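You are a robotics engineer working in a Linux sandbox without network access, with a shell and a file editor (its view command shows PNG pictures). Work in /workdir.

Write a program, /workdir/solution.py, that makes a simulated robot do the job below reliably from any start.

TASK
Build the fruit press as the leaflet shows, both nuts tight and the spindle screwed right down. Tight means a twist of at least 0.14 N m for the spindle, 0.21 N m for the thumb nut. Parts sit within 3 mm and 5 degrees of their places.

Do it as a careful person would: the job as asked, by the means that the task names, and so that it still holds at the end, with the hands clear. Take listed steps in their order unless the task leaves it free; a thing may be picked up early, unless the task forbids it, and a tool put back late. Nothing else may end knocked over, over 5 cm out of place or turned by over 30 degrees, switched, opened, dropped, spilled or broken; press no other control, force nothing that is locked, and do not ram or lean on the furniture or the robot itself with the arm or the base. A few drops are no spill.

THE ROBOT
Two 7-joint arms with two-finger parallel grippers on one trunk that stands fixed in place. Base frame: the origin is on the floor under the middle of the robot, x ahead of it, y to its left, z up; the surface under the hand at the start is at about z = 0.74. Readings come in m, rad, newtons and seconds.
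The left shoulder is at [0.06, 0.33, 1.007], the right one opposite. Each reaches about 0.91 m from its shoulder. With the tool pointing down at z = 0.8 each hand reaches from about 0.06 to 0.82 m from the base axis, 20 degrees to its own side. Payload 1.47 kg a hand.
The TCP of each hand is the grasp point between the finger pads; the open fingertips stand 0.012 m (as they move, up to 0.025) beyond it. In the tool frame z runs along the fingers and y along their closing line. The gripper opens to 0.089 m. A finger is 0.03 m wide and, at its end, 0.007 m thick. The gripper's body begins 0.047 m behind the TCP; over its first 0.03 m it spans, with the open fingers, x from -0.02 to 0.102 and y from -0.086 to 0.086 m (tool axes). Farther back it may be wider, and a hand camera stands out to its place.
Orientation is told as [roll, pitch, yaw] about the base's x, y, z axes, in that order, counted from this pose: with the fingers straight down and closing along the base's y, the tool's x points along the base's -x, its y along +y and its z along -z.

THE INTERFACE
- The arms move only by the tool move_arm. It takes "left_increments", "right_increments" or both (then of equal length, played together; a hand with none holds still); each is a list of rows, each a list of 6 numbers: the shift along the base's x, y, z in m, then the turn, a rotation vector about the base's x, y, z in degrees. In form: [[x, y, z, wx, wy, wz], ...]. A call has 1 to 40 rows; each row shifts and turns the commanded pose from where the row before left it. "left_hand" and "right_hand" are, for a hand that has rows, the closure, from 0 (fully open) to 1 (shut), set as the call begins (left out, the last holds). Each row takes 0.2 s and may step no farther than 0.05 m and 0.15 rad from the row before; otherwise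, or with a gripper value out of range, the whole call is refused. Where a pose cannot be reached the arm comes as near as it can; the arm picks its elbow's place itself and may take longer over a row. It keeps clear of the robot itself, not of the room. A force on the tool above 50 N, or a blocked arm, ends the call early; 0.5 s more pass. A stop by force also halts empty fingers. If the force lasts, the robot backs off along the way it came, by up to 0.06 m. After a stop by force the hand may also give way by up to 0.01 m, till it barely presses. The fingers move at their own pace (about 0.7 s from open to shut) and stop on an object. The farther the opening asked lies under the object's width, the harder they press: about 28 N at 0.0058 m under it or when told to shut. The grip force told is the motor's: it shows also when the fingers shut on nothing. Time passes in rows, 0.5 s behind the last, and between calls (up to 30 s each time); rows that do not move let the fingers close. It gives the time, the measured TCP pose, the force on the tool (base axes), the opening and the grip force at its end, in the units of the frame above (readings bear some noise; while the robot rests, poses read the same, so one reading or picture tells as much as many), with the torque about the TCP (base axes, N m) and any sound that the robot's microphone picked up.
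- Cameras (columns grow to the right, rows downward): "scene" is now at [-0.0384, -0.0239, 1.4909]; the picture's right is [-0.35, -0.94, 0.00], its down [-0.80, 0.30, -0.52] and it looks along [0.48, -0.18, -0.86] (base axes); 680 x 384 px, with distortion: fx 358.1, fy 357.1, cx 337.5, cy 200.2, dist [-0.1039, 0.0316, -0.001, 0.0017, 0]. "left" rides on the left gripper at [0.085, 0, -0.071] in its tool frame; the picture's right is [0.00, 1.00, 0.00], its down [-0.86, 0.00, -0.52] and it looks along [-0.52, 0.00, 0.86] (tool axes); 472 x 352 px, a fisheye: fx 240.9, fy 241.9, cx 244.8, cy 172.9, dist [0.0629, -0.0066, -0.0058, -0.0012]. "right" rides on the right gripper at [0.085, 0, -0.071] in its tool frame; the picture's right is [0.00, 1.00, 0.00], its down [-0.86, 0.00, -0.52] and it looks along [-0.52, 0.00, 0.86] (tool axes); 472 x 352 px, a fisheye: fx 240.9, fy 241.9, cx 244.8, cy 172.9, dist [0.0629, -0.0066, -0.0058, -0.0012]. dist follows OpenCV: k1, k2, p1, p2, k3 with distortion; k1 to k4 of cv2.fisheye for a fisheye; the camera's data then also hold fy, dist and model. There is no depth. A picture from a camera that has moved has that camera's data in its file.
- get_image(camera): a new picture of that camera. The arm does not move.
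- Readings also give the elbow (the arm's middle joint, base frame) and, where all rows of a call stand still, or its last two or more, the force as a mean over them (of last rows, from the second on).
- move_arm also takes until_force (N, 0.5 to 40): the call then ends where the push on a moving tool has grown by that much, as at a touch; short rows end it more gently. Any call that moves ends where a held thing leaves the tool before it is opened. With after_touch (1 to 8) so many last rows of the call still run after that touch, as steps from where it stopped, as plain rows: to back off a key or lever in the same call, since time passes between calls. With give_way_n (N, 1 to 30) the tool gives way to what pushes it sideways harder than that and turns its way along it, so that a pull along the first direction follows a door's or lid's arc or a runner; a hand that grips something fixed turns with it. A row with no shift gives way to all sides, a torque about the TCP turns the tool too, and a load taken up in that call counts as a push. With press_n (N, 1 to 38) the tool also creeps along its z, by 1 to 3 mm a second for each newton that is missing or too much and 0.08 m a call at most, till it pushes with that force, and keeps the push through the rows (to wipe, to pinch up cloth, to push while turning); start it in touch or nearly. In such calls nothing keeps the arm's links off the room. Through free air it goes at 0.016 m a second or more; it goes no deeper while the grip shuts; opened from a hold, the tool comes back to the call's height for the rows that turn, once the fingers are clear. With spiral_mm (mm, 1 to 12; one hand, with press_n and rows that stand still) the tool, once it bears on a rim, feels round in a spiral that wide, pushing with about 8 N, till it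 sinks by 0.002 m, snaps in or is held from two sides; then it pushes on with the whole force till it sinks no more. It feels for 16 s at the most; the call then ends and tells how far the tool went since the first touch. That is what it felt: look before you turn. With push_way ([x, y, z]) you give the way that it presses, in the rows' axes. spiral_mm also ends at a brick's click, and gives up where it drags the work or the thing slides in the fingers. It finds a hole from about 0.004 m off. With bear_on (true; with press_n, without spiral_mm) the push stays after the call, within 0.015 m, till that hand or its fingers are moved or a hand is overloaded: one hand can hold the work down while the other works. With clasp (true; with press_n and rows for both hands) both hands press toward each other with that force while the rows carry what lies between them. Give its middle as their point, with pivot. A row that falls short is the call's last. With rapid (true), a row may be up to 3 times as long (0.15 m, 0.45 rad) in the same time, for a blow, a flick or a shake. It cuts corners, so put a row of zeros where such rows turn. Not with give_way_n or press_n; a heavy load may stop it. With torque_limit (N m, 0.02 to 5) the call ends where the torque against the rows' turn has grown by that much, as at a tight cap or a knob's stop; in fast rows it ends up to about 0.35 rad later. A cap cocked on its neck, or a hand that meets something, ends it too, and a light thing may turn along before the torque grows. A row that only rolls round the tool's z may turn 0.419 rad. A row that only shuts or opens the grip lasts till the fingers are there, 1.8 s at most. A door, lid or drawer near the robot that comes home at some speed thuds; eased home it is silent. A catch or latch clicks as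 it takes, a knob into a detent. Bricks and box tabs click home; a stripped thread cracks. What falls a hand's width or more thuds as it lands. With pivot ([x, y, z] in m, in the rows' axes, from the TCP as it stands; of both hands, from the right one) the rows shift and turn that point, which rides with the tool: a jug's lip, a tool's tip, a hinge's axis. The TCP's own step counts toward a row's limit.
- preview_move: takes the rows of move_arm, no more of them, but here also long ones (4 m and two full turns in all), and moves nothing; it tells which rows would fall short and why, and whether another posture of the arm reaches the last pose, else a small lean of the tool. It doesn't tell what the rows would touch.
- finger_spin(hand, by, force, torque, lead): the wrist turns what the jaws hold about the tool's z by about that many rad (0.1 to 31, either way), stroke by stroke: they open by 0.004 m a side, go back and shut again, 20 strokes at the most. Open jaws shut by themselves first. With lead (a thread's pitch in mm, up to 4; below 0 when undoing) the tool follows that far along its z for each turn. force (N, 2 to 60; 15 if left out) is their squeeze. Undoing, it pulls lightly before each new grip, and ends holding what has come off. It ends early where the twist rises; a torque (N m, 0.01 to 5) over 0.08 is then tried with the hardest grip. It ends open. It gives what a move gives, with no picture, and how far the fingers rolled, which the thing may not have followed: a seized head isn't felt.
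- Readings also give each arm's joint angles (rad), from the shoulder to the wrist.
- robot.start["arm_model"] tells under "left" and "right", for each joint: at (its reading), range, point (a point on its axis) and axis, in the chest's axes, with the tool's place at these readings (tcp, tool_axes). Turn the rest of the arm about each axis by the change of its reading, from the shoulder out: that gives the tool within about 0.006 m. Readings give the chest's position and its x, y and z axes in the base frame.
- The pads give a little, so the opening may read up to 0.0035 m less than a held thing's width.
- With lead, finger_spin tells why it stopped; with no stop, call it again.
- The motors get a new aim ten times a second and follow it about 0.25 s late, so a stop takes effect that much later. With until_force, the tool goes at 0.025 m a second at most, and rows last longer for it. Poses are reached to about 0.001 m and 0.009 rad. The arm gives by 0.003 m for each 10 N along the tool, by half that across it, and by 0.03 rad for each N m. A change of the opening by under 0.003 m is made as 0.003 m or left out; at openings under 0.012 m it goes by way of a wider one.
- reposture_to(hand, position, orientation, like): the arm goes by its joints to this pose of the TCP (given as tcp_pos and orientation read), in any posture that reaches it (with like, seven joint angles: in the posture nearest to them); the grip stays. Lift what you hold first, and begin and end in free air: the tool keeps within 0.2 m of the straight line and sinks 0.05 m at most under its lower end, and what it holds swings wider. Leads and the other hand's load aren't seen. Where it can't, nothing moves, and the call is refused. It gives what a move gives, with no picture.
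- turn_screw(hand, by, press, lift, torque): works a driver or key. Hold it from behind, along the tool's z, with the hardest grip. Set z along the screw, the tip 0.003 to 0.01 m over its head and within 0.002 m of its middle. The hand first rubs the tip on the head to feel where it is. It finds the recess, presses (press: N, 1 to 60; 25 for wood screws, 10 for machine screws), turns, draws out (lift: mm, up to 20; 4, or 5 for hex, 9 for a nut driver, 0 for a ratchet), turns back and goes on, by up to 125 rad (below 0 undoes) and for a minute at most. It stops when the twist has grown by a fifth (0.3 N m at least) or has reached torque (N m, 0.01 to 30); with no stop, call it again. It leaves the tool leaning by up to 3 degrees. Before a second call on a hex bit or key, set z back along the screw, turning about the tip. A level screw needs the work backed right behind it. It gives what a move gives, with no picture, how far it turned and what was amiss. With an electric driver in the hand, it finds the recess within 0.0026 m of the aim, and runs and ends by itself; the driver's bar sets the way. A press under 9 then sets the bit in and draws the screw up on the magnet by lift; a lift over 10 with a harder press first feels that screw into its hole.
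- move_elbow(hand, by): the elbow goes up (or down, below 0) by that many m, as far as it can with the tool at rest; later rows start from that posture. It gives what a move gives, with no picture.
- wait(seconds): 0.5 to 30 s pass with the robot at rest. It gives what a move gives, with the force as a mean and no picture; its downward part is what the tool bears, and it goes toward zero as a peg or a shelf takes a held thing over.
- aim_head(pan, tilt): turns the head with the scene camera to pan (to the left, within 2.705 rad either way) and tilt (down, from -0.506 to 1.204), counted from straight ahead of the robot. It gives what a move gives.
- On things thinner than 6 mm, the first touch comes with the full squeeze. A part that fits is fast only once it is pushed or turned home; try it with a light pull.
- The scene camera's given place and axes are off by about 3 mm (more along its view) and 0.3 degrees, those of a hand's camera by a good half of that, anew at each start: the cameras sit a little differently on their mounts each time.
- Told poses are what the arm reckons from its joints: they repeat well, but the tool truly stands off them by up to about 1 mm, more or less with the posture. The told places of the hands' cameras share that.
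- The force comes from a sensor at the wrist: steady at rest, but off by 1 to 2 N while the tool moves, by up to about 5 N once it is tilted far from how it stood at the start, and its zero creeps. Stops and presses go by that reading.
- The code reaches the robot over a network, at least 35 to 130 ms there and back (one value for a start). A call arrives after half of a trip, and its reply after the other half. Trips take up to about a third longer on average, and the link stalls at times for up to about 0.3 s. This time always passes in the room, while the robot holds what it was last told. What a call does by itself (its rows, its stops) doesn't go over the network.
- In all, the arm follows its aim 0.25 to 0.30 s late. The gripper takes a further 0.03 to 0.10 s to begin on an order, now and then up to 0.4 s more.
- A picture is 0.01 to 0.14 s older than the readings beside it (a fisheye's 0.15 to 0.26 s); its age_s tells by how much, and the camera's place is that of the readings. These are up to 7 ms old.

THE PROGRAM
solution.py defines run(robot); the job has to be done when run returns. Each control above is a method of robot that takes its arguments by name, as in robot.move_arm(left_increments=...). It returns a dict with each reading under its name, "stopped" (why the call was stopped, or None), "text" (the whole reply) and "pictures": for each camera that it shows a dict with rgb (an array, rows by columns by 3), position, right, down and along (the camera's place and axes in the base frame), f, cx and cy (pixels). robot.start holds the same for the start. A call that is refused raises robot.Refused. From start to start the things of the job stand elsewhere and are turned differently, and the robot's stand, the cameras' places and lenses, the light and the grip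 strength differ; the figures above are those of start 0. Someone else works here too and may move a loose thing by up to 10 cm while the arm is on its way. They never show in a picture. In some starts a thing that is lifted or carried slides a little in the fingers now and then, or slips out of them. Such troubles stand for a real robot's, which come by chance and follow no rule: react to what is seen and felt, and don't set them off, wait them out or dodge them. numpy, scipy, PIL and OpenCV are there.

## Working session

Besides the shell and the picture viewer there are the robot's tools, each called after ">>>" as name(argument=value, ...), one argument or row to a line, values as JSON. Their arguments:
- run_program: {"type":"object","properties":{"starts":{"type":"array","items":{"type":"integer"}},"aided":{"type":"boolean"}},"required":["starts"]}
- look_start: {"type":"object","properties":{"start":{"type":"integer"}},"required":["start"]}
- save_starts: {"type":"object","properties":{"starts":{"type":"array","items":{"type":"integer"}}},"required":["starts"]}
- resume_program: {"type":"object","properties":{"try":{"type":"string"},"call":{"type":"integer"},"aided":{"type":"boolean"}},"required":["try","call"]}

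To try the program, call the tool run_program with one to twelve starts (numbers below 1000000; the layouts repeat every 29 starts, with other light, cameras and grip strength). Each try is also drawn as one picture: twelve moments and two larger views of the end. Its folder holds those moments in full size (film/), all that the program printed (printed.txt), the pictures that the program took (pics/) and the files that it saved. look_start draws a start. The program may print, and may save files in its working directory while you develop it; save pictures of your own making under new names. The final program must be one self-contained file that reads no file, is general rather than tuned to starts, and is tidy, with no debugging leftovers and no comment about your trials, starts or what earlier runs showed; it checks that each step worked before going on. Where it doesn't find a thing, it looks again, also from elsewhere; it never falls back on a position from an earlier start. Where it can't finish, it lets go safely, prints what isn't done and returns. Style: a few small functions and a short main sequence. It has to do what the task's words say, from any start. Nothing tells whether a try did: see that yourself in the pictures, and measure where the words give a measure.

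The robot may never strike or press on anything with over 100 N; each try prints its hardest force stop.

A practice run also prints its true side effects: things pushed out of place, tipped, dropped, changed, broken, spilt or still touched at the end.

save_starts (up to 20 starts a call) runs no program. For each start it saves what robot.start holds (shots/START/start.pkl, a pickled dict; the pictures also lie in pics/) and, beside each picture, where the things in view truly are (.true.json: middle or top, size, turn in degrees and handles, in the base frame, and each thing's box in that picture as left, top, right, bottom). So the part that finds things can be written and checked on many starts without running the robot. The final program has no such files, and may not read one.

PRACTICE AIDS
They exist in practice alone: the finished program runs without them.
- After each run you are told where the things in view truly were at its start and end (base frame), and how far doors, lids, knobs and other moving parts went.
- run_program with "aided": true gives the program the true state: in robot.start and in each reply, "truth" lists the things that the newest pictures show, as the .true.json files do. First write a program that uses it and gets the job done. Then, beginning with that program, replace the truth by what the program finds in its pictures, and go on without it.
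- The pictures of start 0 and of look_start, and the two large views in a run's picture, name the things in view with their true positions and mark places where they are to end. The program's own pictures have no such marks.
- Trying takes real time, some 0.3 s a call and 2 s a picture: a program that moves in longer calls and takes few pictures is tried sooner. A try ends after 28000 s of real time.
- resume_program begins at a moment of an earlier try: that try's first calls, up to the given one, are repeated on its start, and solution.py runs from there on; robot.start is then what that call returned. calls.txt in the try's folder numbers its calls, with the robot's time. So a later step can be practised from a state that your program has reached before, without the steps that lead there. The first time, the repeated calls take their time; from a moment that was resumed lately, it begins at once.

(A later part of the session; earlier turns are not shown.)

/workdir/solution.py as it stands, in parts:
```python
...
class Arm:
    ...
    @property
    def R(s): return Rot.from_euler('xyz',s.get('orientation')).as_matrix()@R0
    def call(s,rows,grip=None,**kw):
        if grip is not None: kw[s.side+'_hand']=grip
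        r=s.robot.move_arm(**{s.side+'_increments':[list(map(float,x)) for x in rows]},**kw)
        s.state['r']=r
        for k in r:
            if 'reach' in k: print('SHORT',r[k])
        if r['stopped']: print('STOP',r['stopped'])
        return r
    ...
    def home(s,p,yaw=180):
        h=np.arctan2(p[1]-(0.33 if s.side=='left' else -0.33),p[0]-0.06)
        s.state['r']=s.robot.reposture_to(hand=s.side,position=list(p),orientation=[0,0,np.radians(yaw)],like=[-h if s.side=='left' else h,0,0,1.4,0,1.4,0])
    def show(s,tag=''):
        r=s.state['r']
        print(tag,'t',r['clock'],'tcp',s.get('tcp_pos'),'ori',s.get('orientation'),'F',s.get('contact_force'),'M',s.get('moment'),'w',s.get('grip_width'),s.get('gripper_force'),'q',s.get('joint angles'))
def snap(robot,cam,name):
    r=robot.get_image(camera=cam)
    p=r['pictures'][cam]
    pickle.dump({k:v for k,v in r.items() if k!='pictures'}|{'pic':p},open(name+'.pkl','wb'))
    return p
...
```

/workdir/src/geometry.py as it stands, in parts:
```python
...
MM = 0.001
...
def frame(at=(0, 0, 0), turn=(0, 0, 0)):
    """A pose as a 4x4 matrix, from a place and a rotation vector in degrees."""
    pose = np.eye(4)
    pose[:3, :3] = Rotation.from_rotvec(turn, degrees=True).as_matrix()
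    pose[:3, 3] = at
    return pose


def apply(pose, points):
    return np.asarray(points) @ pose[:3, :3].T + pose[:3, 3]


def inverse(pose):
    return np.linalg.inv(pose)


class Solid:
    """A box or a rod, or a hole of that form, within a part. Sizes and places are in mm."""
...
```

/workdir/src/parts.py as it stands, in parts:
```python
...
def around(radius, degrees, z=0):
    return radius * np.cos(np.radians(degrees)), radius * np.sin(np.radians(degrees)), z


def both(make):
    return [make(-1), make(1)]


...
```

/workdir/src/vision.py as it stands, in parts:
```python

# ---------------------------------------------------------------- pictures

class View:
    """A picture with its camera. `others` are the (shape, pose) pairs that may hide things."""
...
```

```bash
cd /workdir; cat > src/hand.py <<'EOF'


# ---------------------------------------------------------------- the hands

class Trouble(Exception):
    """A step did not go as it should."""


FULL_OPENING = 88.8 * MM
DOWN = frame(turn=(0, 180, 0))


def aimed(at, bearing=0.0, lean=0.0):
    """A tool pose, fingers down, its camera side toward a bearing and leaning to that side."""
    return frame(at, (0, 0, bearing + 180)) @ frame(turn=(0, -lean, 0)) @ DOWN


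def shifted(pose, x=0.0, y=0.0, z=0.0):
    return frame((x, y, z)) @ pose


def wrapped(degrees):
    return (degrees + 180) % 360 - 180


def bearing_of(vector):
    return np.degrees(np.arctan2(vector[1], vector[0]))


def turn_of(pose):
    return Rotation.from_matrix(pose[:3, :3]).as_rotvec(degrees=True)


def finger_reach(opening):
    """How far the fingertips stand beyond the TCP."""
    return np.sqrt(0.055 ** 2 - (opening / 2 - 0.009) ** 2) - 0.030


def gripper(opening):
    """The shape of the gripper in the tool frame."""
    half, tip = opening / MM / 2, finger_reach(opening) / MM
    shape = [Solid((36, 110), (-65, -47)), Solid((54, 124), (-95, -65)), Solid((74, 110), (-150, -95)),
             Solid(84, (-250, -150)), Solid((30, 36), (-135, -88), (-45, 0, 0)),
             Solid((32, 30), (-95, -62), (86, 0, 0)), Solid((50, 14), (-125, -95), (55, 0, 0))]
    for width, thickness, start, end in ((30, 7, 40, 0), (18, 14.5, 36, 6), (28, 19, 48, 36),
                                         (22, 27, 55, 48), (22, 43, 85, 55)):
        shape += both(lambda s: Solid((width, thickness), (tip - start, tip - end),
                                      (0, s * (half + thickness / 2), 0)))
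    return shape


class Hand:
    """One arm with its gripper and camera. `latest` holds the robot's newest reply."""

    def __init__(self, robot, side, latest):
        self.robot, self.side, self.latest = robot, side, latest
        self.shoulder = np.add(robot.start["arm_model"][side]["point"][0], robot.start["chest position"]) \
            if "arm_model" in robot.start else np.array([0.06, 0.33 if side == "left" else -0.33, 1.007])
        self.mount, self.table = np.eye(4), None

    def read(self, name):
        return np.array(self.latest[f"{self.side}_{name}"])

    def call(self, control, **arguments):
        reply = getattr(self.robot, control)(**arguments)
        self.latest.update(reply)
        return reply

    @property
    def pose(self):
        turn = Rotation.from_euler("xyz", self.read("orientation")).as_rotvec(degrees=True)
        return frame(self.read("tcp_pos"), turn) @ DOWN

    def heading(self, pose):
        return bearing_of(apply(pose, (0, 0, -0.247)) - self.shoulder)

    def split(self, pose):
        """A pose as place, swing from the vertical and twist, the twist kept off the wrist's stop."""
        axis = np.cross((0, 0, -1), pose[:3, 2])
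        swing = axis / (np.linalg.norm(axis) + 1e-12) * np.degrees(np.arccos(np.clip(-pose[2, 2], -1, 1)))
        twist = bearing_of((frame(turn=-swing) @ pose)[:3, 0])
        return np.r_[pose[:3, 3], swing, self.heading(pose) + wrapped(twist - self.heading(pose))]

    def rows(self, poses, step, turn):
        """The increments that lead from where the tool is through the poses."""
        path = [self.pose]
        for pose in poses:
            start, end = self.split(path[-1]), self.split(pose)
            change = end - start
            angle = np.linalg.norm(change[3:6]) * 0.6 + np.linalg.norm(change[3:])
            angle = min(angle, np.linalg.norm(change[3:6]) + abs(change[6]))
            count = int(max(np.linalg.norm(change[:3]) / step, angle / turn)) + 1
            for state in np.linspace(start, end, count + 1)[1:]:
                path.append(frame(state[:3], state[3:6]) @ aimed((0, 0, 0), state[6]))
        return [[*map(float, b[:3, 3] - a[:3, 3]), *map(float, turn_of(b @ inverse(a)))]
                for a, b in zip(path, path[1:])]

    def play(self, rows, opening=None, **options):
        """Run rows. Returns why they were stopped, if they were."""
        if opening is not None:
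            options[f"{self.side}_hand"] = float(np.clip(1 - opening / FULL_OPENING, 0, 1))
        for first in range(0, len(rows), 40):
            reply = self.call("move_arm", **{f"{self.side}_increments": rows[first:first + 40]}, **options)
            if any("out of reach" in key for key in reply):
                raise Trouble(f"the {self.side} arm fell short")
            if reply["stopped"]:
                return reply["stopped"]
        return None

    def move(self, *poses, pace=1.0, opening=None, settle=0):
        """Move through free air."""
        rows = self.rows(poses, 0.048 * pace, 8.4 * pace) + [[0.0] * 6] * settle
        stopped = self.play(rows, opening, rapid=pace > 1)
        if stopped:
            raise Trouble(stopped)

    def reposture(self, pose):
        """Go to a pose with the elbow up and the wrist mid-range."""
        sign = -1 if self.side == "left" else 1
        heading, twist = np.radians([self.heading(pose), self.split(pose)[6]])
        self.call("reposture_to", hand=self.side, position=pose[:3, 3].tolist(),
                  orientation=Rotation.from_matrix((pose @ DOWN)[:3, :3]).as_euler("xyz").tolist(),
                  like=[sign * heading, 0, 0, 1.8, 0, 1.0, sign * (heading - twist)])

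    def look(self, others=()):
        picture = self.call("get_image", camera=self.side)["pictures"][self.side]
        view = View(picture, self.mount, [(gripper(self.read("grip_width")), self.pose), *others])
        view.tool = self.pose
        return view
EOF
cat > dev/e1.py <<'EOF'
import pickle
def run(robot):
    latest=dict(robot.start)
    L,R=Hand(robot,'left',latest),Hand(robot,'right',latest)
    L.reposture(aimed((0.25,0.55,1.1),45))
    out=[]
    for k,(r,h) in enumerate([(0.36,45),(0.62,42),(0.62,8),(0.60,-26),(0.36,-35)]):
        p=aimed(R.shoulder*(1,1,0)+around(r,h,1.06),h,-18)
        if k==0: R.reposture(p)
        else: R.move(p,pace=2,settle=1)
        v=R.look(); out.append((v.lens,v.tool,latest['right_joint angles']))
    print(latest['clock'],[o[2] for o in out][-1])
    pickle.dump(out,open('survey.pkl','wb'))
EOF
cat src/geometry.py src/parts.py src/vision.py src/search.py src/hand.py dev/e1.py > solution.py
```

```text
(no output)
```

>>> run_program(
  starts=[29,30,31,32,33,34,35,36,37,38],
  aided=true,
)

```text
start 29: the program ran to its end; ended at 14 s after 11 calls; force stops 0; side effects: none; picture: runs/008_start29/film.png
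truly, at the start (base frame, m): stave middle [0.476, 0.187, 0.801], turned -78.0 degrees; stave middle [0.554, 0.168, 0.801], turned -78.0 degrees; stave middle [0.497, 0.087, 0.801], turned -78.0 degrees; stave middle [0.568, 0.101, 0.801], turned -78.0 degrees; stave middle [0.54, 0.234, 0.801], turned -78.0 degrees; stave middle [0.49, 0.12, 0.801], turned -78.0 degrees; stave middle [0.574, 0.068, 0.801], turned -78.0 degrees; stave middle [0.504, 0.053, 0.801], turned -78.0 degrees; stave middle [0.547, 0.201, 0.801], turned -78.0 degrees; stave middle [0.47, 0.22, 0.801], turned -78.0 degrees; stave middle [0.561, 0.135, 0.801], turned -78.0 degrees; stave middle [0.483, 0.153, 0.801], turned -78.0 degrees; black hoop middle [0.301, 0.11, 0.749], turned -82.0 degrees; red top hoop middle [0.475, -0.402, 0.75], turned -84.0 degrees; pressing plate middle [0.332, -0.646, 0.761], turned -139.0 degrees; pressing block middle [0.476, -0.551, 0.806], turned 106.0 degrees
truly, at the end (base frame, m): stave middle [0.476, 0.187, 0.801], turned -78.0 degrees; stave middle [0.554, 0.168, 0.801], turned -78.0 degrees; stave middle [0.497, 0.087, 0.801], turned -78.0 degrees; stave middle [0.568, 0.101, 0.801], turned -78.0 degrees; stave middle [0.54, 0.234, 0.801], turned -78.0 degrees; stave middle [0.49, 0.12, 0.801], turned -78.0 degrees; stave middle [0.574, 0.068, 0.801], turned -78.0 degrees; stave middle [0.504, 0.053, 0.801], turned -78.0 degrees; stave middle [0.547, 0.201, 0.801], turned -78.0 degrees; stave middle [0.47, 0.22, 0.801], turned -78.0 degrees; stave middle [0.561, 0.135, 0.801], turned -78.0 degrees; stave middle [0.483, 0.153, 0.801], turned -78.0 degrees; black hoop middle [0.301, 0.11, 0.749], turned -82.0 degrees; red top hoop middle [0.475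, -0.402, 0.75], turned -84.0 degrees; pressing plate middle [0.332, -0.646, 0.761], turned -139.0 degrees; pressing block middle [0.476, -0.551, 0.806], turned 106.0 degrees
13.9 [-0.058, -0.744, -0.41, 2.445, -0.374, 1.1, 0.323]

start 30: the program ran to its end; ended at 15 s after 11 calls; force stops 0; side effects: none; picture: runs/008_start30/film.png
truly, at the start (base frame, m): stave middle [0.481, 0.161, 0.801], turned -76.0 degrees; stave middle [0.559, 0.146, 0.801], turned -76.0 degrees; stave middle [0.506, 0.062, 0.801], turned -76.0 degrees; stave middle [0.576, 0.08, 0.801], turned -76.0 degrees; stave middle [0.542, 0.212, 0.801], turned -76.0 degrees; stave middle [0.498, 0.095, 0.801], turned -76.0 degrees; stave middle [0.584, 0.047, 0.801], turned -76.0 degrees; stave middle [0.514, 0.029, 0.801], turned -76.0 degrees; stave middle [0.551, 0.179, 0.801], turned -76.0 degrees; stave middle [0.473, 0.194, 0.801], turned -76.0 degrees; stave middle [0.567, 0.113, 0.801], turned -76.0 degrees; stave middle [0.489, 0.128, 0.801], turned -76.0 degrees; black hoop middle [0.308, 0.156, 0.749], turned -83.0 degrees; red top hoop middle [0.451, -0.412, 0.75], turned 11.0 degrees; pressing plate middle [0.393, -0.628, 0.761], turned 90.0 degrees; pressing block middle [0.53, -0.594, 0.806], turned 22.0 degrees
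truly, at the end (base frame, m): stave middle [0.481, 0.161, 0.801], turned -76.0 degrees; stave middle [0.559, 0.146, 0.801], turned -76.0 degrees; stave middle [0.506, 0.062, 0.801], turned -76.0 degrees; stave middle [0.576, 0.08, 0.801], turned -76.0 degrees; stave middle [0.542, 0.212, 0.801], turned -76.0 degrees; stave middle [0.498, 0.095, 0.801], turned -76.0 degrees; stave middle [0.584, 0.047, 0.801], turned -76.0 degrees; stave middle [0.514, 0.029, 0.801], turned -76.0 degrees; stave middle [0.551, 0.179, 0.801], turned -76.0 degrees; stave middle [0.473, 0.194, 0.801], turned -76.0 degrees; stave middle [0.567, 0.113, 0.801], turned -76.0 degrees; stave middle [0.489, 0.128, 0.801], turned -76.0 degrees; black hoop middle [0.308, 0.156, 0.749], turned -83.0 degrees; red top hoop middle [0.451, -0.412, 0.75], turned 11.0 degrees; pressing plate middle [0.393, -0.628, 0.761], turned 90.0 degrees; pressing block middle [0.53, -0.594, 0.806], turned 22.0 degrees
14.6 [-0.063, -0.737, -0.41, 2.438, -0.367, 1.103, 0.311]

start 31: the program ran to its end; ended at 15 s after 11 calls; force stops 0; side effects: none; picture: runs/008_start31/film.png
truly, at the start (base frame, m): stave middle [0.554, 0.143, 0.801], turned -84.0 degrees; stave middle [0.629, 0.117, 0.801], turned -84.0 degrees; stave middle [0.564, 0.042, 0.801], turned -84.0 degrees; stave middle [0.636, 0.049, 0.801], turned -84.0 degrees; stave middle [0.622, 0.184, 0.801], turned -84.0 degrees; stave middle [0.561, 0.076, 0.801], turned -84.0 degrees; stave middle [0.639, 0.015, 0.801], turned -84.0 degrees; stave middle [0.568, 0.008, 0.801], turned -84.0 degrees; stave middle [0.626, 0.151, 0.801], turned -84.0 degrees; stave middle [0.551, 0.177, 0.801], turned -84.0 degrees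; stave middle [0.633, 0.083, 0.801], turned -84.0 degrees; stave middle [0.558, 0.11, 0.801], turned -84.0 degrees; black hoop middle [0.355, 0.218, 0.749], turned -123.0 degrees; red top hoop middle [0.529, -0.384, 0.75], turned -89.0 degrees; pressing plate middle [0.525, -0.627, 0.761], turned -38.0 degrees; pressing block middle [0.306, -0.527, 0.806], turned -169.0 degrees
truly, at the end (base frame, m): stave middle [0.554, 0.143, 0.801], turned -84.0 degrees; stave middle [0.629, 0.117, 0.801], turned -84.0 degrees; stave middle [0.564, 0.042, 0.801], turned -84.0 degrees; stave middle [0.636, 0.049, 0.801], turned -84.0 degrees; stave middle [0.622, 0.184, 0.801], turned -84.0 degrees; stave middle [0.561, 0.076, 0.801], turned -84.0 degrees; stave middle [0.639, 0.015, 0.801], turned -84.0 degrees; stave middle [0.568, 0.008, 0.801], turned -84.0 degrees; stave middle [0.626, 0.151, 0.801], turned -84.0 degrees; stave middle [0.551, 0.177, 0.801], turned -84.0 degrees; stave middle [0.633, 0.083, 0.801], turned -84.0 degrees; stave middle [0.558, 0.11, 0.801], turned -84.0 degrees; black hoop middle [0.355, 0.218, 0.749], turned -123.0 degrees; red top hoop middle [0.529, -0.384, 0.75], turned -89.0 degrees; pressing plate middle [0.525, -0.627, 0.761], turned -38.0 degrees; pressing block middle [0.306, -0.527, 0.806], turned -169.0 degrees
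14.7 [-0.056, -0.733, -0.41, 2.436, -0.375, 1.103, 0.319]

start 32: the program ran to its end; ended at 15 s after 11 calls; force stops 0; side effects: none; picture: runs/008_start32/film.png
truly, at the start (base frame, m): stave middle [0.58, 0.183, 0.801], turned -105.0 degrees; stave middle [0.64, 0.132, 0.801], turned -105.0 degrees; stave middle [0.553, 0.085, 0.801], turned -105.0 degrees; stave middle [0.623, 0.066, 0.801], turned -105.0 degrees; stave middle [0.658, 0.197, 0.801], turned -105.0 degrees; stave middle [0.562, 0.118, 0.801], turned -105.0 degrees; stave middle [0.614, 0.033, 0.801], turned -105.0 degrees; stave middle [0.544, 0.052, 0.801], turned -105.0 degrees; stave middle [0.649, 0.165, 0.801], turned -105.0 degrees; stave middle [0.589, 0.216, 0.801], turned -105.0 degrees; stave middle [0.632, 0.099, 0.801], turned -105.0 degrees; stave middle [0.571, 0.151, 0.801], turned -105.0 degrees; black hoop middle [0.393, 0.116, 0.749], turned -75.0 degrees; red top hoop middle [0.609, -0.37, 0.75], turned 133.0 degrees; pressing plate middle [0.385, -0.529, 0.761], turned 82.0 degrees; pressing block middle [0.66, -0.64, 0.806], turned 135.0 degrees
truly, at the end (base frame, m): stave middle [0.58, 0.183, 0.801], turned -105.0 degrees; stave middle [0.64, 0.132, 0.801], turned -105.0 degrees; stave middle [0.553, 0.085, 0.801], turned -105.0 degrees; stave middle [0.623, 0.066, 0.801], turned -105.0 degrees; stave middle [0.658, 0.197, 0.801], turned -105.0 degrees; stave middle [0.562, 0.118, 0.801], turned -105.0 degrees; stave middle [0.614, 0.033, 0.801], turned -105.0 degrees; stave middle [0.544, 0.052, 0.801], turned -105.0 degrees; stave middle [0.649, 0.165, 0.801], turned -105.0 degrees; stave middle [0.589, 0.216, 0.801], turned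 -105.0 degrees; stave middle [0.632, 0.099, 0.801], turned -105.0 degrees; stave middle [0.571, 0.151, 0.801], turned -105.0 degrees; black hoop middle [0.393, 0.116, 0.749], turned -75.0 degrees; red top hoop middle [0.609, -0.37, 0.75], turned 133.0 degrees; pressing plate middle [0.385, -0.529, 0.761], turned 82.0 degrees; pressing block middle [0.66, -0.64, 0.806], turned 135.0 degrees
14.4 [-0.07, -0.733, -0.4, 2.44, -0.374, 1.103, 0.323]

start 33: the program ran to its end; ended at 15 s after 11 calls; force stops 0; side effects: none; picture: runs/008_start33/film.png
truly, at the start (base frame, m): stave middle [0.501, 0.054, 0.801], turned -96.0 degrees; stave middle [0.569, 0.013, 0.801], turned -96.0 degrees; stave middle [0.49, -0.047, 0.801], turned -96.0 degrees; stave middle [0.562, -0.055, 0.801], turned -96.0 degrees; stave middle [0.576, 0.08, 0.801], turned -96.0 degrees; stave middle [0.494, -0.013, 0.801], turned -96.0 degrees; stave middle [0.558, -0.089, 0.801], turned -96.0 degrees; stave middle [0.487, -0.081, 0.801], turned -96.0 degrees; stave middle [0.573, 0.047, 0.801], turned -96.0 degrees; stave middle [0.505, 0.088, 0.801], turned -96.0 degrees; stave middle [0.565, -0.021, 0.801], turned -96.0 degrees; stave middle [0.498, 0.021, 0.801], turned -96.0 degrees; black hoop middle [0.315, 0.037, 0.749], turned -66.0 degrees; red top hoop middle [0.486, -0.498, 0.75], turned -96.0 degrees; pressing plate middle [0.243, -0.799, 0.761], turned -30.0 degrees; pressing block middle [0.371, -0.646, 0.806], turned 156.0 degrees
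truly, at the end (base frame, m): stave middle [0.501, 0.054, 0.801], turned -96.0 degrees; stave middle [0.569, 0.013, 0.801], turned -96.0 degrees; stave middle [0.49, -0.047, 0.801], turned -96.0 degrees; stave middle [0.562, -0.055, 0.801], turned -96.0 degrees; stave middle [0.576, 0.08, 0.801], turned -96.0 degrees; stave middle [0.494, -0.013, 0.801], turned -96.0 degrees; stave middle [0.558, -0.089, 0.801], turned -96.0 degrees; stave middle [0.487, -0.081, 0.801], turned -96.0 degrees; stave middle [0.573, 0.047, 0.801], turned -96.0 degrees; stave middle [0.505, 0.088, 0.801], turned -96.0 degrees; stave middle [0.565, -0.021, 0.801], turned -96.0 degrees; stave middle [0.498, 0.021, 0.801], turned -96.0 degrees; black hoop middle [0.315, 0.037, 0.749], turned -66.0 degrees; red top hoop middle [0.486, -0.498, 0.75], turned -96.0 degrees; pressing plate middle [0.243, -0.799, 0.761], turned -30.0 degrees; pressing block middle [0.371, -0.646, 0.806], turned 156.0 degrees
15.2 [-0.065, -0.738, -0.407, 2.443, -0.377, 1.1, 0.316]

start 34: the program ran to its end; ended at 16 s after 11 calls; force stops 0; side effects: none; picture: runs/008_start34/film.png
truly, at the start (base frame, m): stave middle [0.554, 0.165, 0.801], turned -105.0 degrees; stave middle [0.614, 0.113, 0.801], turned -105.0 degrees; stave middle [0.527, 0.066, 0.801], turned -105.0 degrees; stave middle [0.597, 0.047, 0.801], turned -105.0 degrees; stave middle [0.632, 0.179, 0.801], turned -105.0 degrees; stave middle [0.536, 0.099, 0.801], turned -105.0 degrees; stave middle [0.588, 0.015, 0.801], turned -105.0 degrees; stave middle [0.518, 0.033, 0.801], turned -105.0 degrees; stave middle [0.623, 0.146, 0.801], turned -105.0 degrees; stave middle [0.563, 0.197, 0.801], turned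 -105.0 degrees; stave middle [0.606, 0.08, 0.801], turned -105.0 degrees; stave middle [0.545, 0.132, 0.801], turned -105.0 degrees; black hoop middle [0.392, 0.107, 0.749], turned -91.0 degrees; red top hoop middle [0.507, -0.334, 0.75], turned -170.0 degrees; pressing plate middle [0.394, -0.68, 0.761], turned 129.0 degrees; pressing block middle [0.482, -0.503, 0.806], turned -90.0 degrees
truly, at the end (base frame, m): stave middle [0.554, 0.165, 0.801], turned -105.0 degrees; stave middle [0.614, 0.113, 0.801], turned -105.0 degrees; stave middle [0.527, 0.066, 0.801], turned -105.0 degrees; stave middle [0.597, 0.047, 0.801], turned -105.0 degrees; stave middle [0.632, 0.179, 0.801], turned -105.0 degrees; stave middle [0.536, 0.099, 0.801], turned -105.0 degrees; stave middle [0.588, 0.015, 0.801], turned -105.0 degrees; stave middle [0.518, 0.033, 0.801], turned -105.0 degrees; stave middle [0.623, 0.146, 0.801], turned -105.0 degrees; stave middle [0.563, 0.197, 0.801], turned -105.0 degrees; stave middle [0.606, 0.08, 0.801], turned -105.0 degrees; stave middle [0.545, 0.132, 0.801], turned -105.0 degrees; black hoop middle [0.392, 0.107, 0.749], turned -91.0 degrees; red top hoop middle [0.507, -0.334, 0.75], turned -170.0 degrees; pressing plate middle [0.394, -0.68, 0.761], turned 129.0 degrees; pressing block middle [0.482, -0.503, 0.806], turned -90.0 degrees
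15.8 [-0.068, -0.737, -0.405, 2.442, -0.372, 1.1, 0.307]

start 35: the program ran to its end; ended at 16 s after 11 calls; force stops 0; side effects: none; picture: runs/008_start35/film.png
truly, at the start (base frame, m): stave middle [0.499, 0.04, 0.801], turned -89.0 degrees; stave middle [0.571, 0.007, 0.801], turned -89.0 degrees; stave middle [0.501, -0.062, 0.801], turned -89.0 degrees; stave middle [0.573, -0.061, 0.801], turned -89.0 degrees; stave middle [0.57, 0.075, 0.801], turned -89.0 degrees; stave middle [0.5, -0.028, 0.801], turned -89.0 degrees; stave middle [0.573, -0.095, 0.801], turned -89.0 degrees; stave middle [0.501, -0.096, 0.801], turned -89.0 degrees; stave middle [0.571, 0.041, 0.801], turned -89.0 degrees; stave middle [0.498, 0.074, 0.801], turned -89.0 degrees; stave middle [0.572, -0.027, 0.801], turned -89.0 degrees; stave middle [0.5, 0.006, 0.801], turned -89.0 degrees; black hoop middle [0.378, 0.028, 0.749], turned -93.0 degrees; red top hoop middle [0.498, -0.502, 0.75], turned -86.0 degrees; pressing plate middle [0.454, -0.764, 0.761], turned -168.0 degrees; pressing block middle [0.313, -0.615, 0.806], turned 40.0 degrees
truly, at the end (base frame, m): stave middle [0.499, 0.04, 0.801], turned -89.0 degrees; stave middle [0.571, 0.007, 0.801], turned -89.0 degrees; stave middle [0.501, -0.062, 0.801], turned -89.0 degrees; stave middle [0.573, -0.061, 0.801], turned -89.0 degrees; stave middle [0.57, 0.075, 0.801], turned -89.0 degrees; stave middle [0.5, -0.028, 0.801], turned -89.0 degrees; stave middle [0.573, -0.095, 0.801], turned -89.0 degrees; stave middle [0.501, -0.096, 0.801], turned -89.0 degrees; stave middle [0.571, 0.041, 0.801], turned -89.0 degrees; stave middle [0.498, 0.074, 0.801], turned -89.0 degrees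; stave middle [0.572, -0.027, 0.801], turned -89.0 degrees; stave middle [0.5, 0.006, 0.801], turned -89.0 degrees; black hoop middle [0.378, 0.028, 0.749], turned -93.0 degrees; red top hoop middle [0.498, -0.502, 0.75], turned -86.0 degrees; pressing plate middle [0.454, -0.764, 0.761], turned -168.0 degrees; pressing block middle [0.313, -0.615, 0.806], turned 40.0 degrees
15.6 [-0.063, -0.733, -0.407, 2.438, -0.37, 1.101, 0.312]

start 36: the program ran to its end; ended at 15 s after 11 calls; force stops 0; side effects: none; picture: runs/008_start36/film.png
truly, at the start (base frame, m): stave middle [0.437, 0.208, 0.801], turned -97.0 degrees; stave middle [0.504, 0.165, 0.801], turned -97.0 degrees; stave middle [0.424, 0.107, 0.801], turned -97.0 degrees; stave middle [0.496, 0.098, 0.801], turned -97.0 degrees; stave middle [0.513, 0.233, 0.801], turned -97.0 degrees; stave middle [0.428, 0.141, 0.801], turned -97.0 degrees; stave middle [0.491, 0.064, 0.801], turned -97.0 degrees; stave middle [0.42, 0.073, 0.801], turned -97.0 degrees; stave middle [0.508, 0.199, 0.801], turned -97.0 degrees; stave middle [0.441, 0.242, 0.801], turned -97.0 degrees; stave middle [0.5, 0.131, 0.801], turned -97.0 degrees; stave middle [0.433, 0.174, 0.801], turned -97.0 degrees; black hoop middle [0.285, 0.143, 0.749], turned 95.0 degrees; red top hoop middle [0.57, -0.358, 0.75], turned -12.0 degrees; pressing plate middle [0.503, -0.588, 0.761], turned -102.0 degrees; pressing block middle [0.213, -0.575, 0.806], turned 177.0 degrees
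truly, at the end (base frame, m): stave middle [0.437, 0.208, 0.801], turned -97.0 degrees; stave middle [0.504, 0.165, 0.801], turned -97.0 degrees; stave middle [0.424, 0.107, 0.801], turned -97.0 degrees; stave middle [0.496, 0.098, 0.801], turned -97.0 degrees; stave middle [0.513, 0.233, 0.801], turned -97.0 degrees; stave middle [0.428, 0.141, 0.801], turned -97.0 degrees; stave middle [0.491, 0.064, 0.801], turned -97.0 degrees; stave middle [0.42, 0.073, 0.801], turned -97.0 degrees; stave middle [0.508, 0.199, 0.801], turned -97.0 degrees; stave middle [0.441, 0.242, 0.801], turned -97.0 degrees; stave middle [0.5, 0.131, 0.801], turned -97.0 degrees; stave middle [0.433, 0.174, 0.801], turned -97.0 degrees; black hoop middle [0.285, 0.143, 0.749], turned 95.0 degrees; red top hoop middle [0.57, -0.358, 0.75], turned -12.0 degrees; pressing plate middle [0.503, -0.588, 0.761], turned -102.0 degrees; pressing block middle [0.213, -0.575, 0.806], turned 177.0 degrees
14.6 [-0.063, -0.74, -0.408, 2.445, -0.372, 1.098, 0.312]

start 37: the program ran to its end; ended at 14 s after 11 calls; force stops 0; side effects: none; picture: runs/008_start37/film.png
truly, at the start (base frame, m): stave middle [0.608, 0.104, 0.801], turned -104.0 degrees; stave middle [0.67, 0.054, 0.801], turned -104.0 degrees; stave middle [0.583, 0.005, 0.801], turned -104.0 degrees; stave middle [0.653, -0.012, 0.801], turned -104.0 degrees; stave middle [0.687, 0.119, 0.801], turned -104.0 degrees; stave middle [0.592, 0.038, 0.801], turned -104.0 degrees; stave middle [0.645, -0.045, 0.801], turned -104.0 degrees; stave middle [0.575, -0.028, 0.801], turned -104.0 degrees; stave middle [0.678, 0.086, 0.801], turned -104.0 degrees; stave middle [0.617, 0.137, 0.801], turned -104.0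 degrees; stave middle [0.661, 0.021, 0.801], turned -104.0 degrees; stave middle [0.6, 0.071, 0.801], turned -104.0 degrees; black hoop middle [0.412, 0.172, 0.749], turned 90.0 degrees; red top hoop middle [0.656, -0.306, 0.75], turned 98.0 degrees; pressing plate middle [0.549, -0.689, 0.761], turned -158.0 degrees; pressing block middle [0.375, -0.659, 0.806], turned -1.0 degrees
truly, at the end (base frame, m): stave middle [0.608, 0.104, 0.801], turned -104.0 degrees; stave middle [0.67, 0.054, 0.801], turned -104.0 degrees; stave middle [0.583, 0.005, 0.801], turned -104.0 degrees; stave middle [0.653, -0.012, 0.801], turned -104.0 degrees; stave middle [0.687, 0.119, 0.801], turned -104.0 degrees; stave middle [0.592, 0.038, 0.801], turned -104.0 degrees; stave middle [0.645, -0.045, 0.801], turned -104.0 degrees; stave middle [0.575, -0.028, 0.801], turned -104.0 degrees; stave middle [0.678, 0.086, 0.801], turned -104.0 degrees; stave middle [0.617, 0.137, 0.801], turned -104.0 degrees; stave middle [0.661, 0.021, 0.801], turned -104.0 degrees; stave middle [0.6, 0.071, 0.801], turned -104.0 degrees; black hoop middle [0.412, 0.172, 0.749], turned 90.0 degrees; red top hoop middle [0.656, -0.306, 0.75], turned 98.0 degrees; pressing plate middle [0.549, -0.689, 0.761], turned -158.0 degrees; pressing block middle [0.375, -0.659, 0.806], turned -1.0 degrees
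13.6 [-0.063, -0.74, -0.408, 2.442, -0.37, 1.103, 0.316]

start 38: the program ran to its end; ended at 15 s after 11 calls; force stops 0; side effects: none; picture: runs/008_start38/film.png
truly, at the start (base frame, m): stave middle [0.475, 0.198, 0.801], turned -107.0 degrees; stave middle [0.533, 0.144, 0.801], turned -107.0 degrees; stave middle [0.444, 0.1, 0.801], turned -107.0 degrees; stave middle [0.513, 0.079, 0.801], turned -107.0 degrees; stave middle [0.554, 0.209, 0.801], turned -107.0 degrees; stave middle [0.455, 0.133, 0.801], turned -107.0 degrees; stave middle [0.503, 0.046, 0.801], turned -107.0 degrees; stave middle [0.434, 0.068, 0.801], turned -107.0 degrees; stave middle [0.544, 0.176, 0.801], turned -107.0 degrees; stave middle [0.485, 0.23, 0.801], turned -107.0 degrees; stave middle [0.523, 0.111, 0.801], turned -107.0 degrees; stave middle [0.465, 0.165, 0.801], turned -107.0 degrees; black hoop middle [0.302, 0.175, 0.749], turned -90.0 degrees; red top hoop middle [0.501, -0.348, 0.75], turned 163.0 degrees; pressing plate middle [0.304, -0.587, 0.761], turned -92.0 degrees; pressing block middle [0.543, -0.483, 0.806], turned -90.0 degrees
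truly, at the end (base frame, m): stave middle [0.475, 0.198, 0.801], turned -107.0 degrees; stave middle [0.533, 0.144, 0.801], turned -107.0 degrees; stave middle [0.444, 0.1, 0.801], turned -107.0 degrees; stave middle [0.513, 0.079, 0.801], turned -107.0 degrees; stave middle [0.554, 0.209, 0.801], turned -107.0 degrees; stave middle [0.455, 0.133, 0.801], turned -107.0 degrees; stave middle [0.503, 0.046, 0.801], turned -107.0 degrees; stave middle [0.434, 0.068, 0.801], turned -107.0 degrees; stave middle [0.544, 0.176, 0.801], turned -107.0 degrees; stave middle [0.485, 0.23, 0.801], turned -107.0 degrees; stave middle [0.523, 0.111, 0.801], turned -107.0 degrees; stave middle [0.465, 0.165, 0.801], turned -107.0 degrees; black hoop middle [0.302, 0.175, 0.749], turned -90.0 degrees; red top hoop middle [0.501, -0.348, 0.75], turned 163.0 degrees; pressing plate middle [0.304, -0.587, 0.761], turned -92.0 degrees; pressing block middle [0.543, -0.483, 0.806], turned -90.0 degrees
14.8 [-0.065, -0.738, -0.403, 2.442, -0.374, 1.1, 0.318]
```

```bash
cd /workdir; ls -l --time-style=full-iso runs/*/survey.pkl | awk '{print $7,$9}'
```

```text
20:55:21.160486919 runs/008_start29/survey.pkl
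20:55:33.909278388 runs/008_start30/survey.pkl
20:55:22.095790838 runs/008_start31/survey.pkl
20:55:03.854520083 runs/008_start32/survey.pkl
20:55:05.880164860 runs/008_start33/survey.pkl
20:55:21.976367313 runs/008_start34/survey.pkl
20:55:05.882520168 runs/008_start35/survey.pkl
20:55:04.375218224 runs/008_start36/survey.pkl
20:55:18.882520717 runs/008_start37/survey.pkl
20:55:34.901843818 runs/008_start38/survey.pkl
```

```bash
cd /workdir; ls; ls src dev runs; cat src/geometry.py src/parts.py
```

```text
dev
pics
runs
shots
solution.py
src
start0
dev:
P.pkl
P2.pkl
a.png
b.png
bases.pkl
cam.py
common.py
e1.py
g1.py
g2.py
g3.py
g4.py
geofit.py
lib0.py
m0.png
m1.png
m2.png
m3.png
m4.png
mont.py
s0.png
t1.py
tri.py

runs:
003_start0
004_start0
005_start0
006_start0
007_start0
008_start29
008_start30
008_start31
008_start32
008_start33
008_start34
008_start35
008_start36
008_start37
008_start38

src:
geometry.py
hand.py
parts.py
search.py
vision.py
import itertools

import cv2
import numpy as np
from scipy.spatial.transform import Rotation

MM = 0.001


# ---------------------------------------------------------------- frames and shapes

def frame(at=(0, 0, 0), turn=(0, 0, 0)):
    """A pose as a 4x4 matrix, from a place and a rotation vector in degrees."""
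    pose = np.eye(4)
    pose[:3, :3] = Rotation.from_rotvec(turn, degrees=True).as_matrix()
    pose[:3, 3] = at
    return pose


def apply(pose, points):
    return np.asarray(points) @ pose[:3, :3].T + pose[:3, 3]


def inverse(pose):
    return np.linalg.inv(pose)


class Solid:
    """A box or a rod, or a hole of that form, within a part. Sizes and places are in mm."""

    def __init__(self, size, heights, at=(0, 0, 0), turn=(0, 0, 0), hole=False, seen=True):
        self.round, self.hole, self.seen = np.isscalar(size), hole, seen
        self.half = np.r_[np.broadcast_to(size, 2), heights[1] - heights[0]] * MM / 2
        self.pose = frame(np.multiply(at, MM), turn) @ frame((0, 0, np.mean(heights) * MM))
        self.back = inverse(self.pose)

    def distance(self, points):
        over = np.abs(apply(self.back, points))
        if self.round:
            over = np.stack([np.hypot(over[..., 0], over[..., 1]), over[..., 2]], -1)
        over = over - self.half[int(self.round):]
        return np.linalg.norm(np.maximum(over, 0), axis=-1) + np.minimum(over.max(-1), 0)

    def edges(self, eye, step):
        """Points along the edges and the outline seen from the eye, and their directions."""
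        points, ways, lines = [], [], []
        if self.round:
            radius, height = self.half[1:]
            angle = np.linspace(0, 2 * np.pi, max(12, round(6.3 * radius / step)), endpoint=False)
            for z in (-height, height):
                points.append(np.c_[radius * np.cos(angle), radius * np.sin(angle), 0 * angle + z])
                ways.append(np.c_[-np.sin(angle), np.cos(angle), 0 * angle])
            x, y, _ = apply(self.back, eye)
            spread = np.arccos(min(1, radius / np.hypot(x, y)))
            for angle in [] if self.hole else np.arctan2(y, x) + np.array([-spread, spread]):
                lines.append((radius * np.array([np.cos(angle), np.sin(angle), 0]), 2))
        else:
            for axis, a, b in itertools.product(range(3), (-1, 1), (-1, 1)):
                lines.append((np.roll([0, a, b], axis) * self.half, axis))
        for middle, axis in lines:
            count = max(1, round(1.93 * self.half[axis] / step))
            along = (2 * np.arange(count) + 1 - count) / (count + 0.5) * self.half[axis]
            points.append(middle + np.outer(along, np.eye(3)[axis]))
            ways.append(np.tile(np.eye(3)[axis], (count, 1)))
        return apply(self.pose, np.vstack(points)), np.vstack(ways) @ self.pose[:3, :3].T


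def distance(shape, points):
    """Signed distance of points from a shape, a list of solids and holes taken in their order."""
    result = np.ones(np.shape(points)[:-1])
    for solid in shape:
        own = solid.distance(points)
        result = np.maximum(result, -own) if solid.hole else np.minimum(result, own)
    return result


# ---------------------------------------------------------------- the kit

def around(radius, degrees, z=0):
    return radius * np.cos(np.radians(degrees)), radius * np.sin(np.radians(degrees)), z


def both(make):
    return [make(-1), make(1)]


TABLE_Z = 0.74
BASE = [*both(lambda s: Solid((100, 40), (0, 7), (0, s * 94, 0))),
        *both(lambda s: Solid((40, 24), (7, 32), (0, s * 100, 0))),
        Solid((30, 22), (28, 37), (-101, 0, 0), seen=False),
        Solid(176, (30, 46)), Solid(168, (34, 46), hole=True),
        Solid(136, (34, 50)), Solid(90, (34, 50), hole=True),
        *[Solid((12.6, 22.6), (34, 50), around(55, a), (0, 0, a), hole=True) for a in range(0, 360, 30)],
        *both(lambda s: Solid(14, (32, 184), (0, s * 100, 0))),
        *both(lambda s: Solid(7, (184, 214), (0, s * 100, 0)))]
PLATE = [Solid(87, (0, 14)), Solid(24, (14, 42))]
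BLOCK = [Solid(44, (0, 132))]
STAVE = [Solid((22, 12), (0, 107)), Solid((19, 9), (107, 110), seen=False)]
LUGS = both(lambda s: Solid((20, 14), (2, 18), (s * 74, 0, 0)))
BLACK_HOOP = [*LUGS, Solid(134, (0, 18)), Solid(126, (0, 18), hole=True)]
RED_HOOP = [*LUGS, Solid(132, (0, 21)), Solid(126, (0, 18), hole=True), Solid(100, (18, 21), hole=True)]
BAR = [Solid((232, 32), (0, 16)), Solid(14.5, (0, 16), hole=True),
       *both(lambda s: Solid(8.4, (0, 16), (s * 100, 0, 0), hole=True))]
NUT = [Solid(18, (0, 6), seen=False), Solid(28, (6, 18)), Solid(8, (0, 18), hole=True)]
SPINDLE = [Solid(13, (0, 48)), Solid(22, (48, 68)), Solid(12, (-45, 45), (0, 0, 58), (0, 90, 0))]
HOLDER = [Solid((70, 60), (0, 30)), Solid(15, (4, 30), hole=True)]
RACK = [Solid((222, 108), (0, 17))]
POCKETS = [frame(((i - 2.5) * 34 * MM, row * 36 * MM, 6 * MM)) for i in range(6) for row in (-1, 1)]
```

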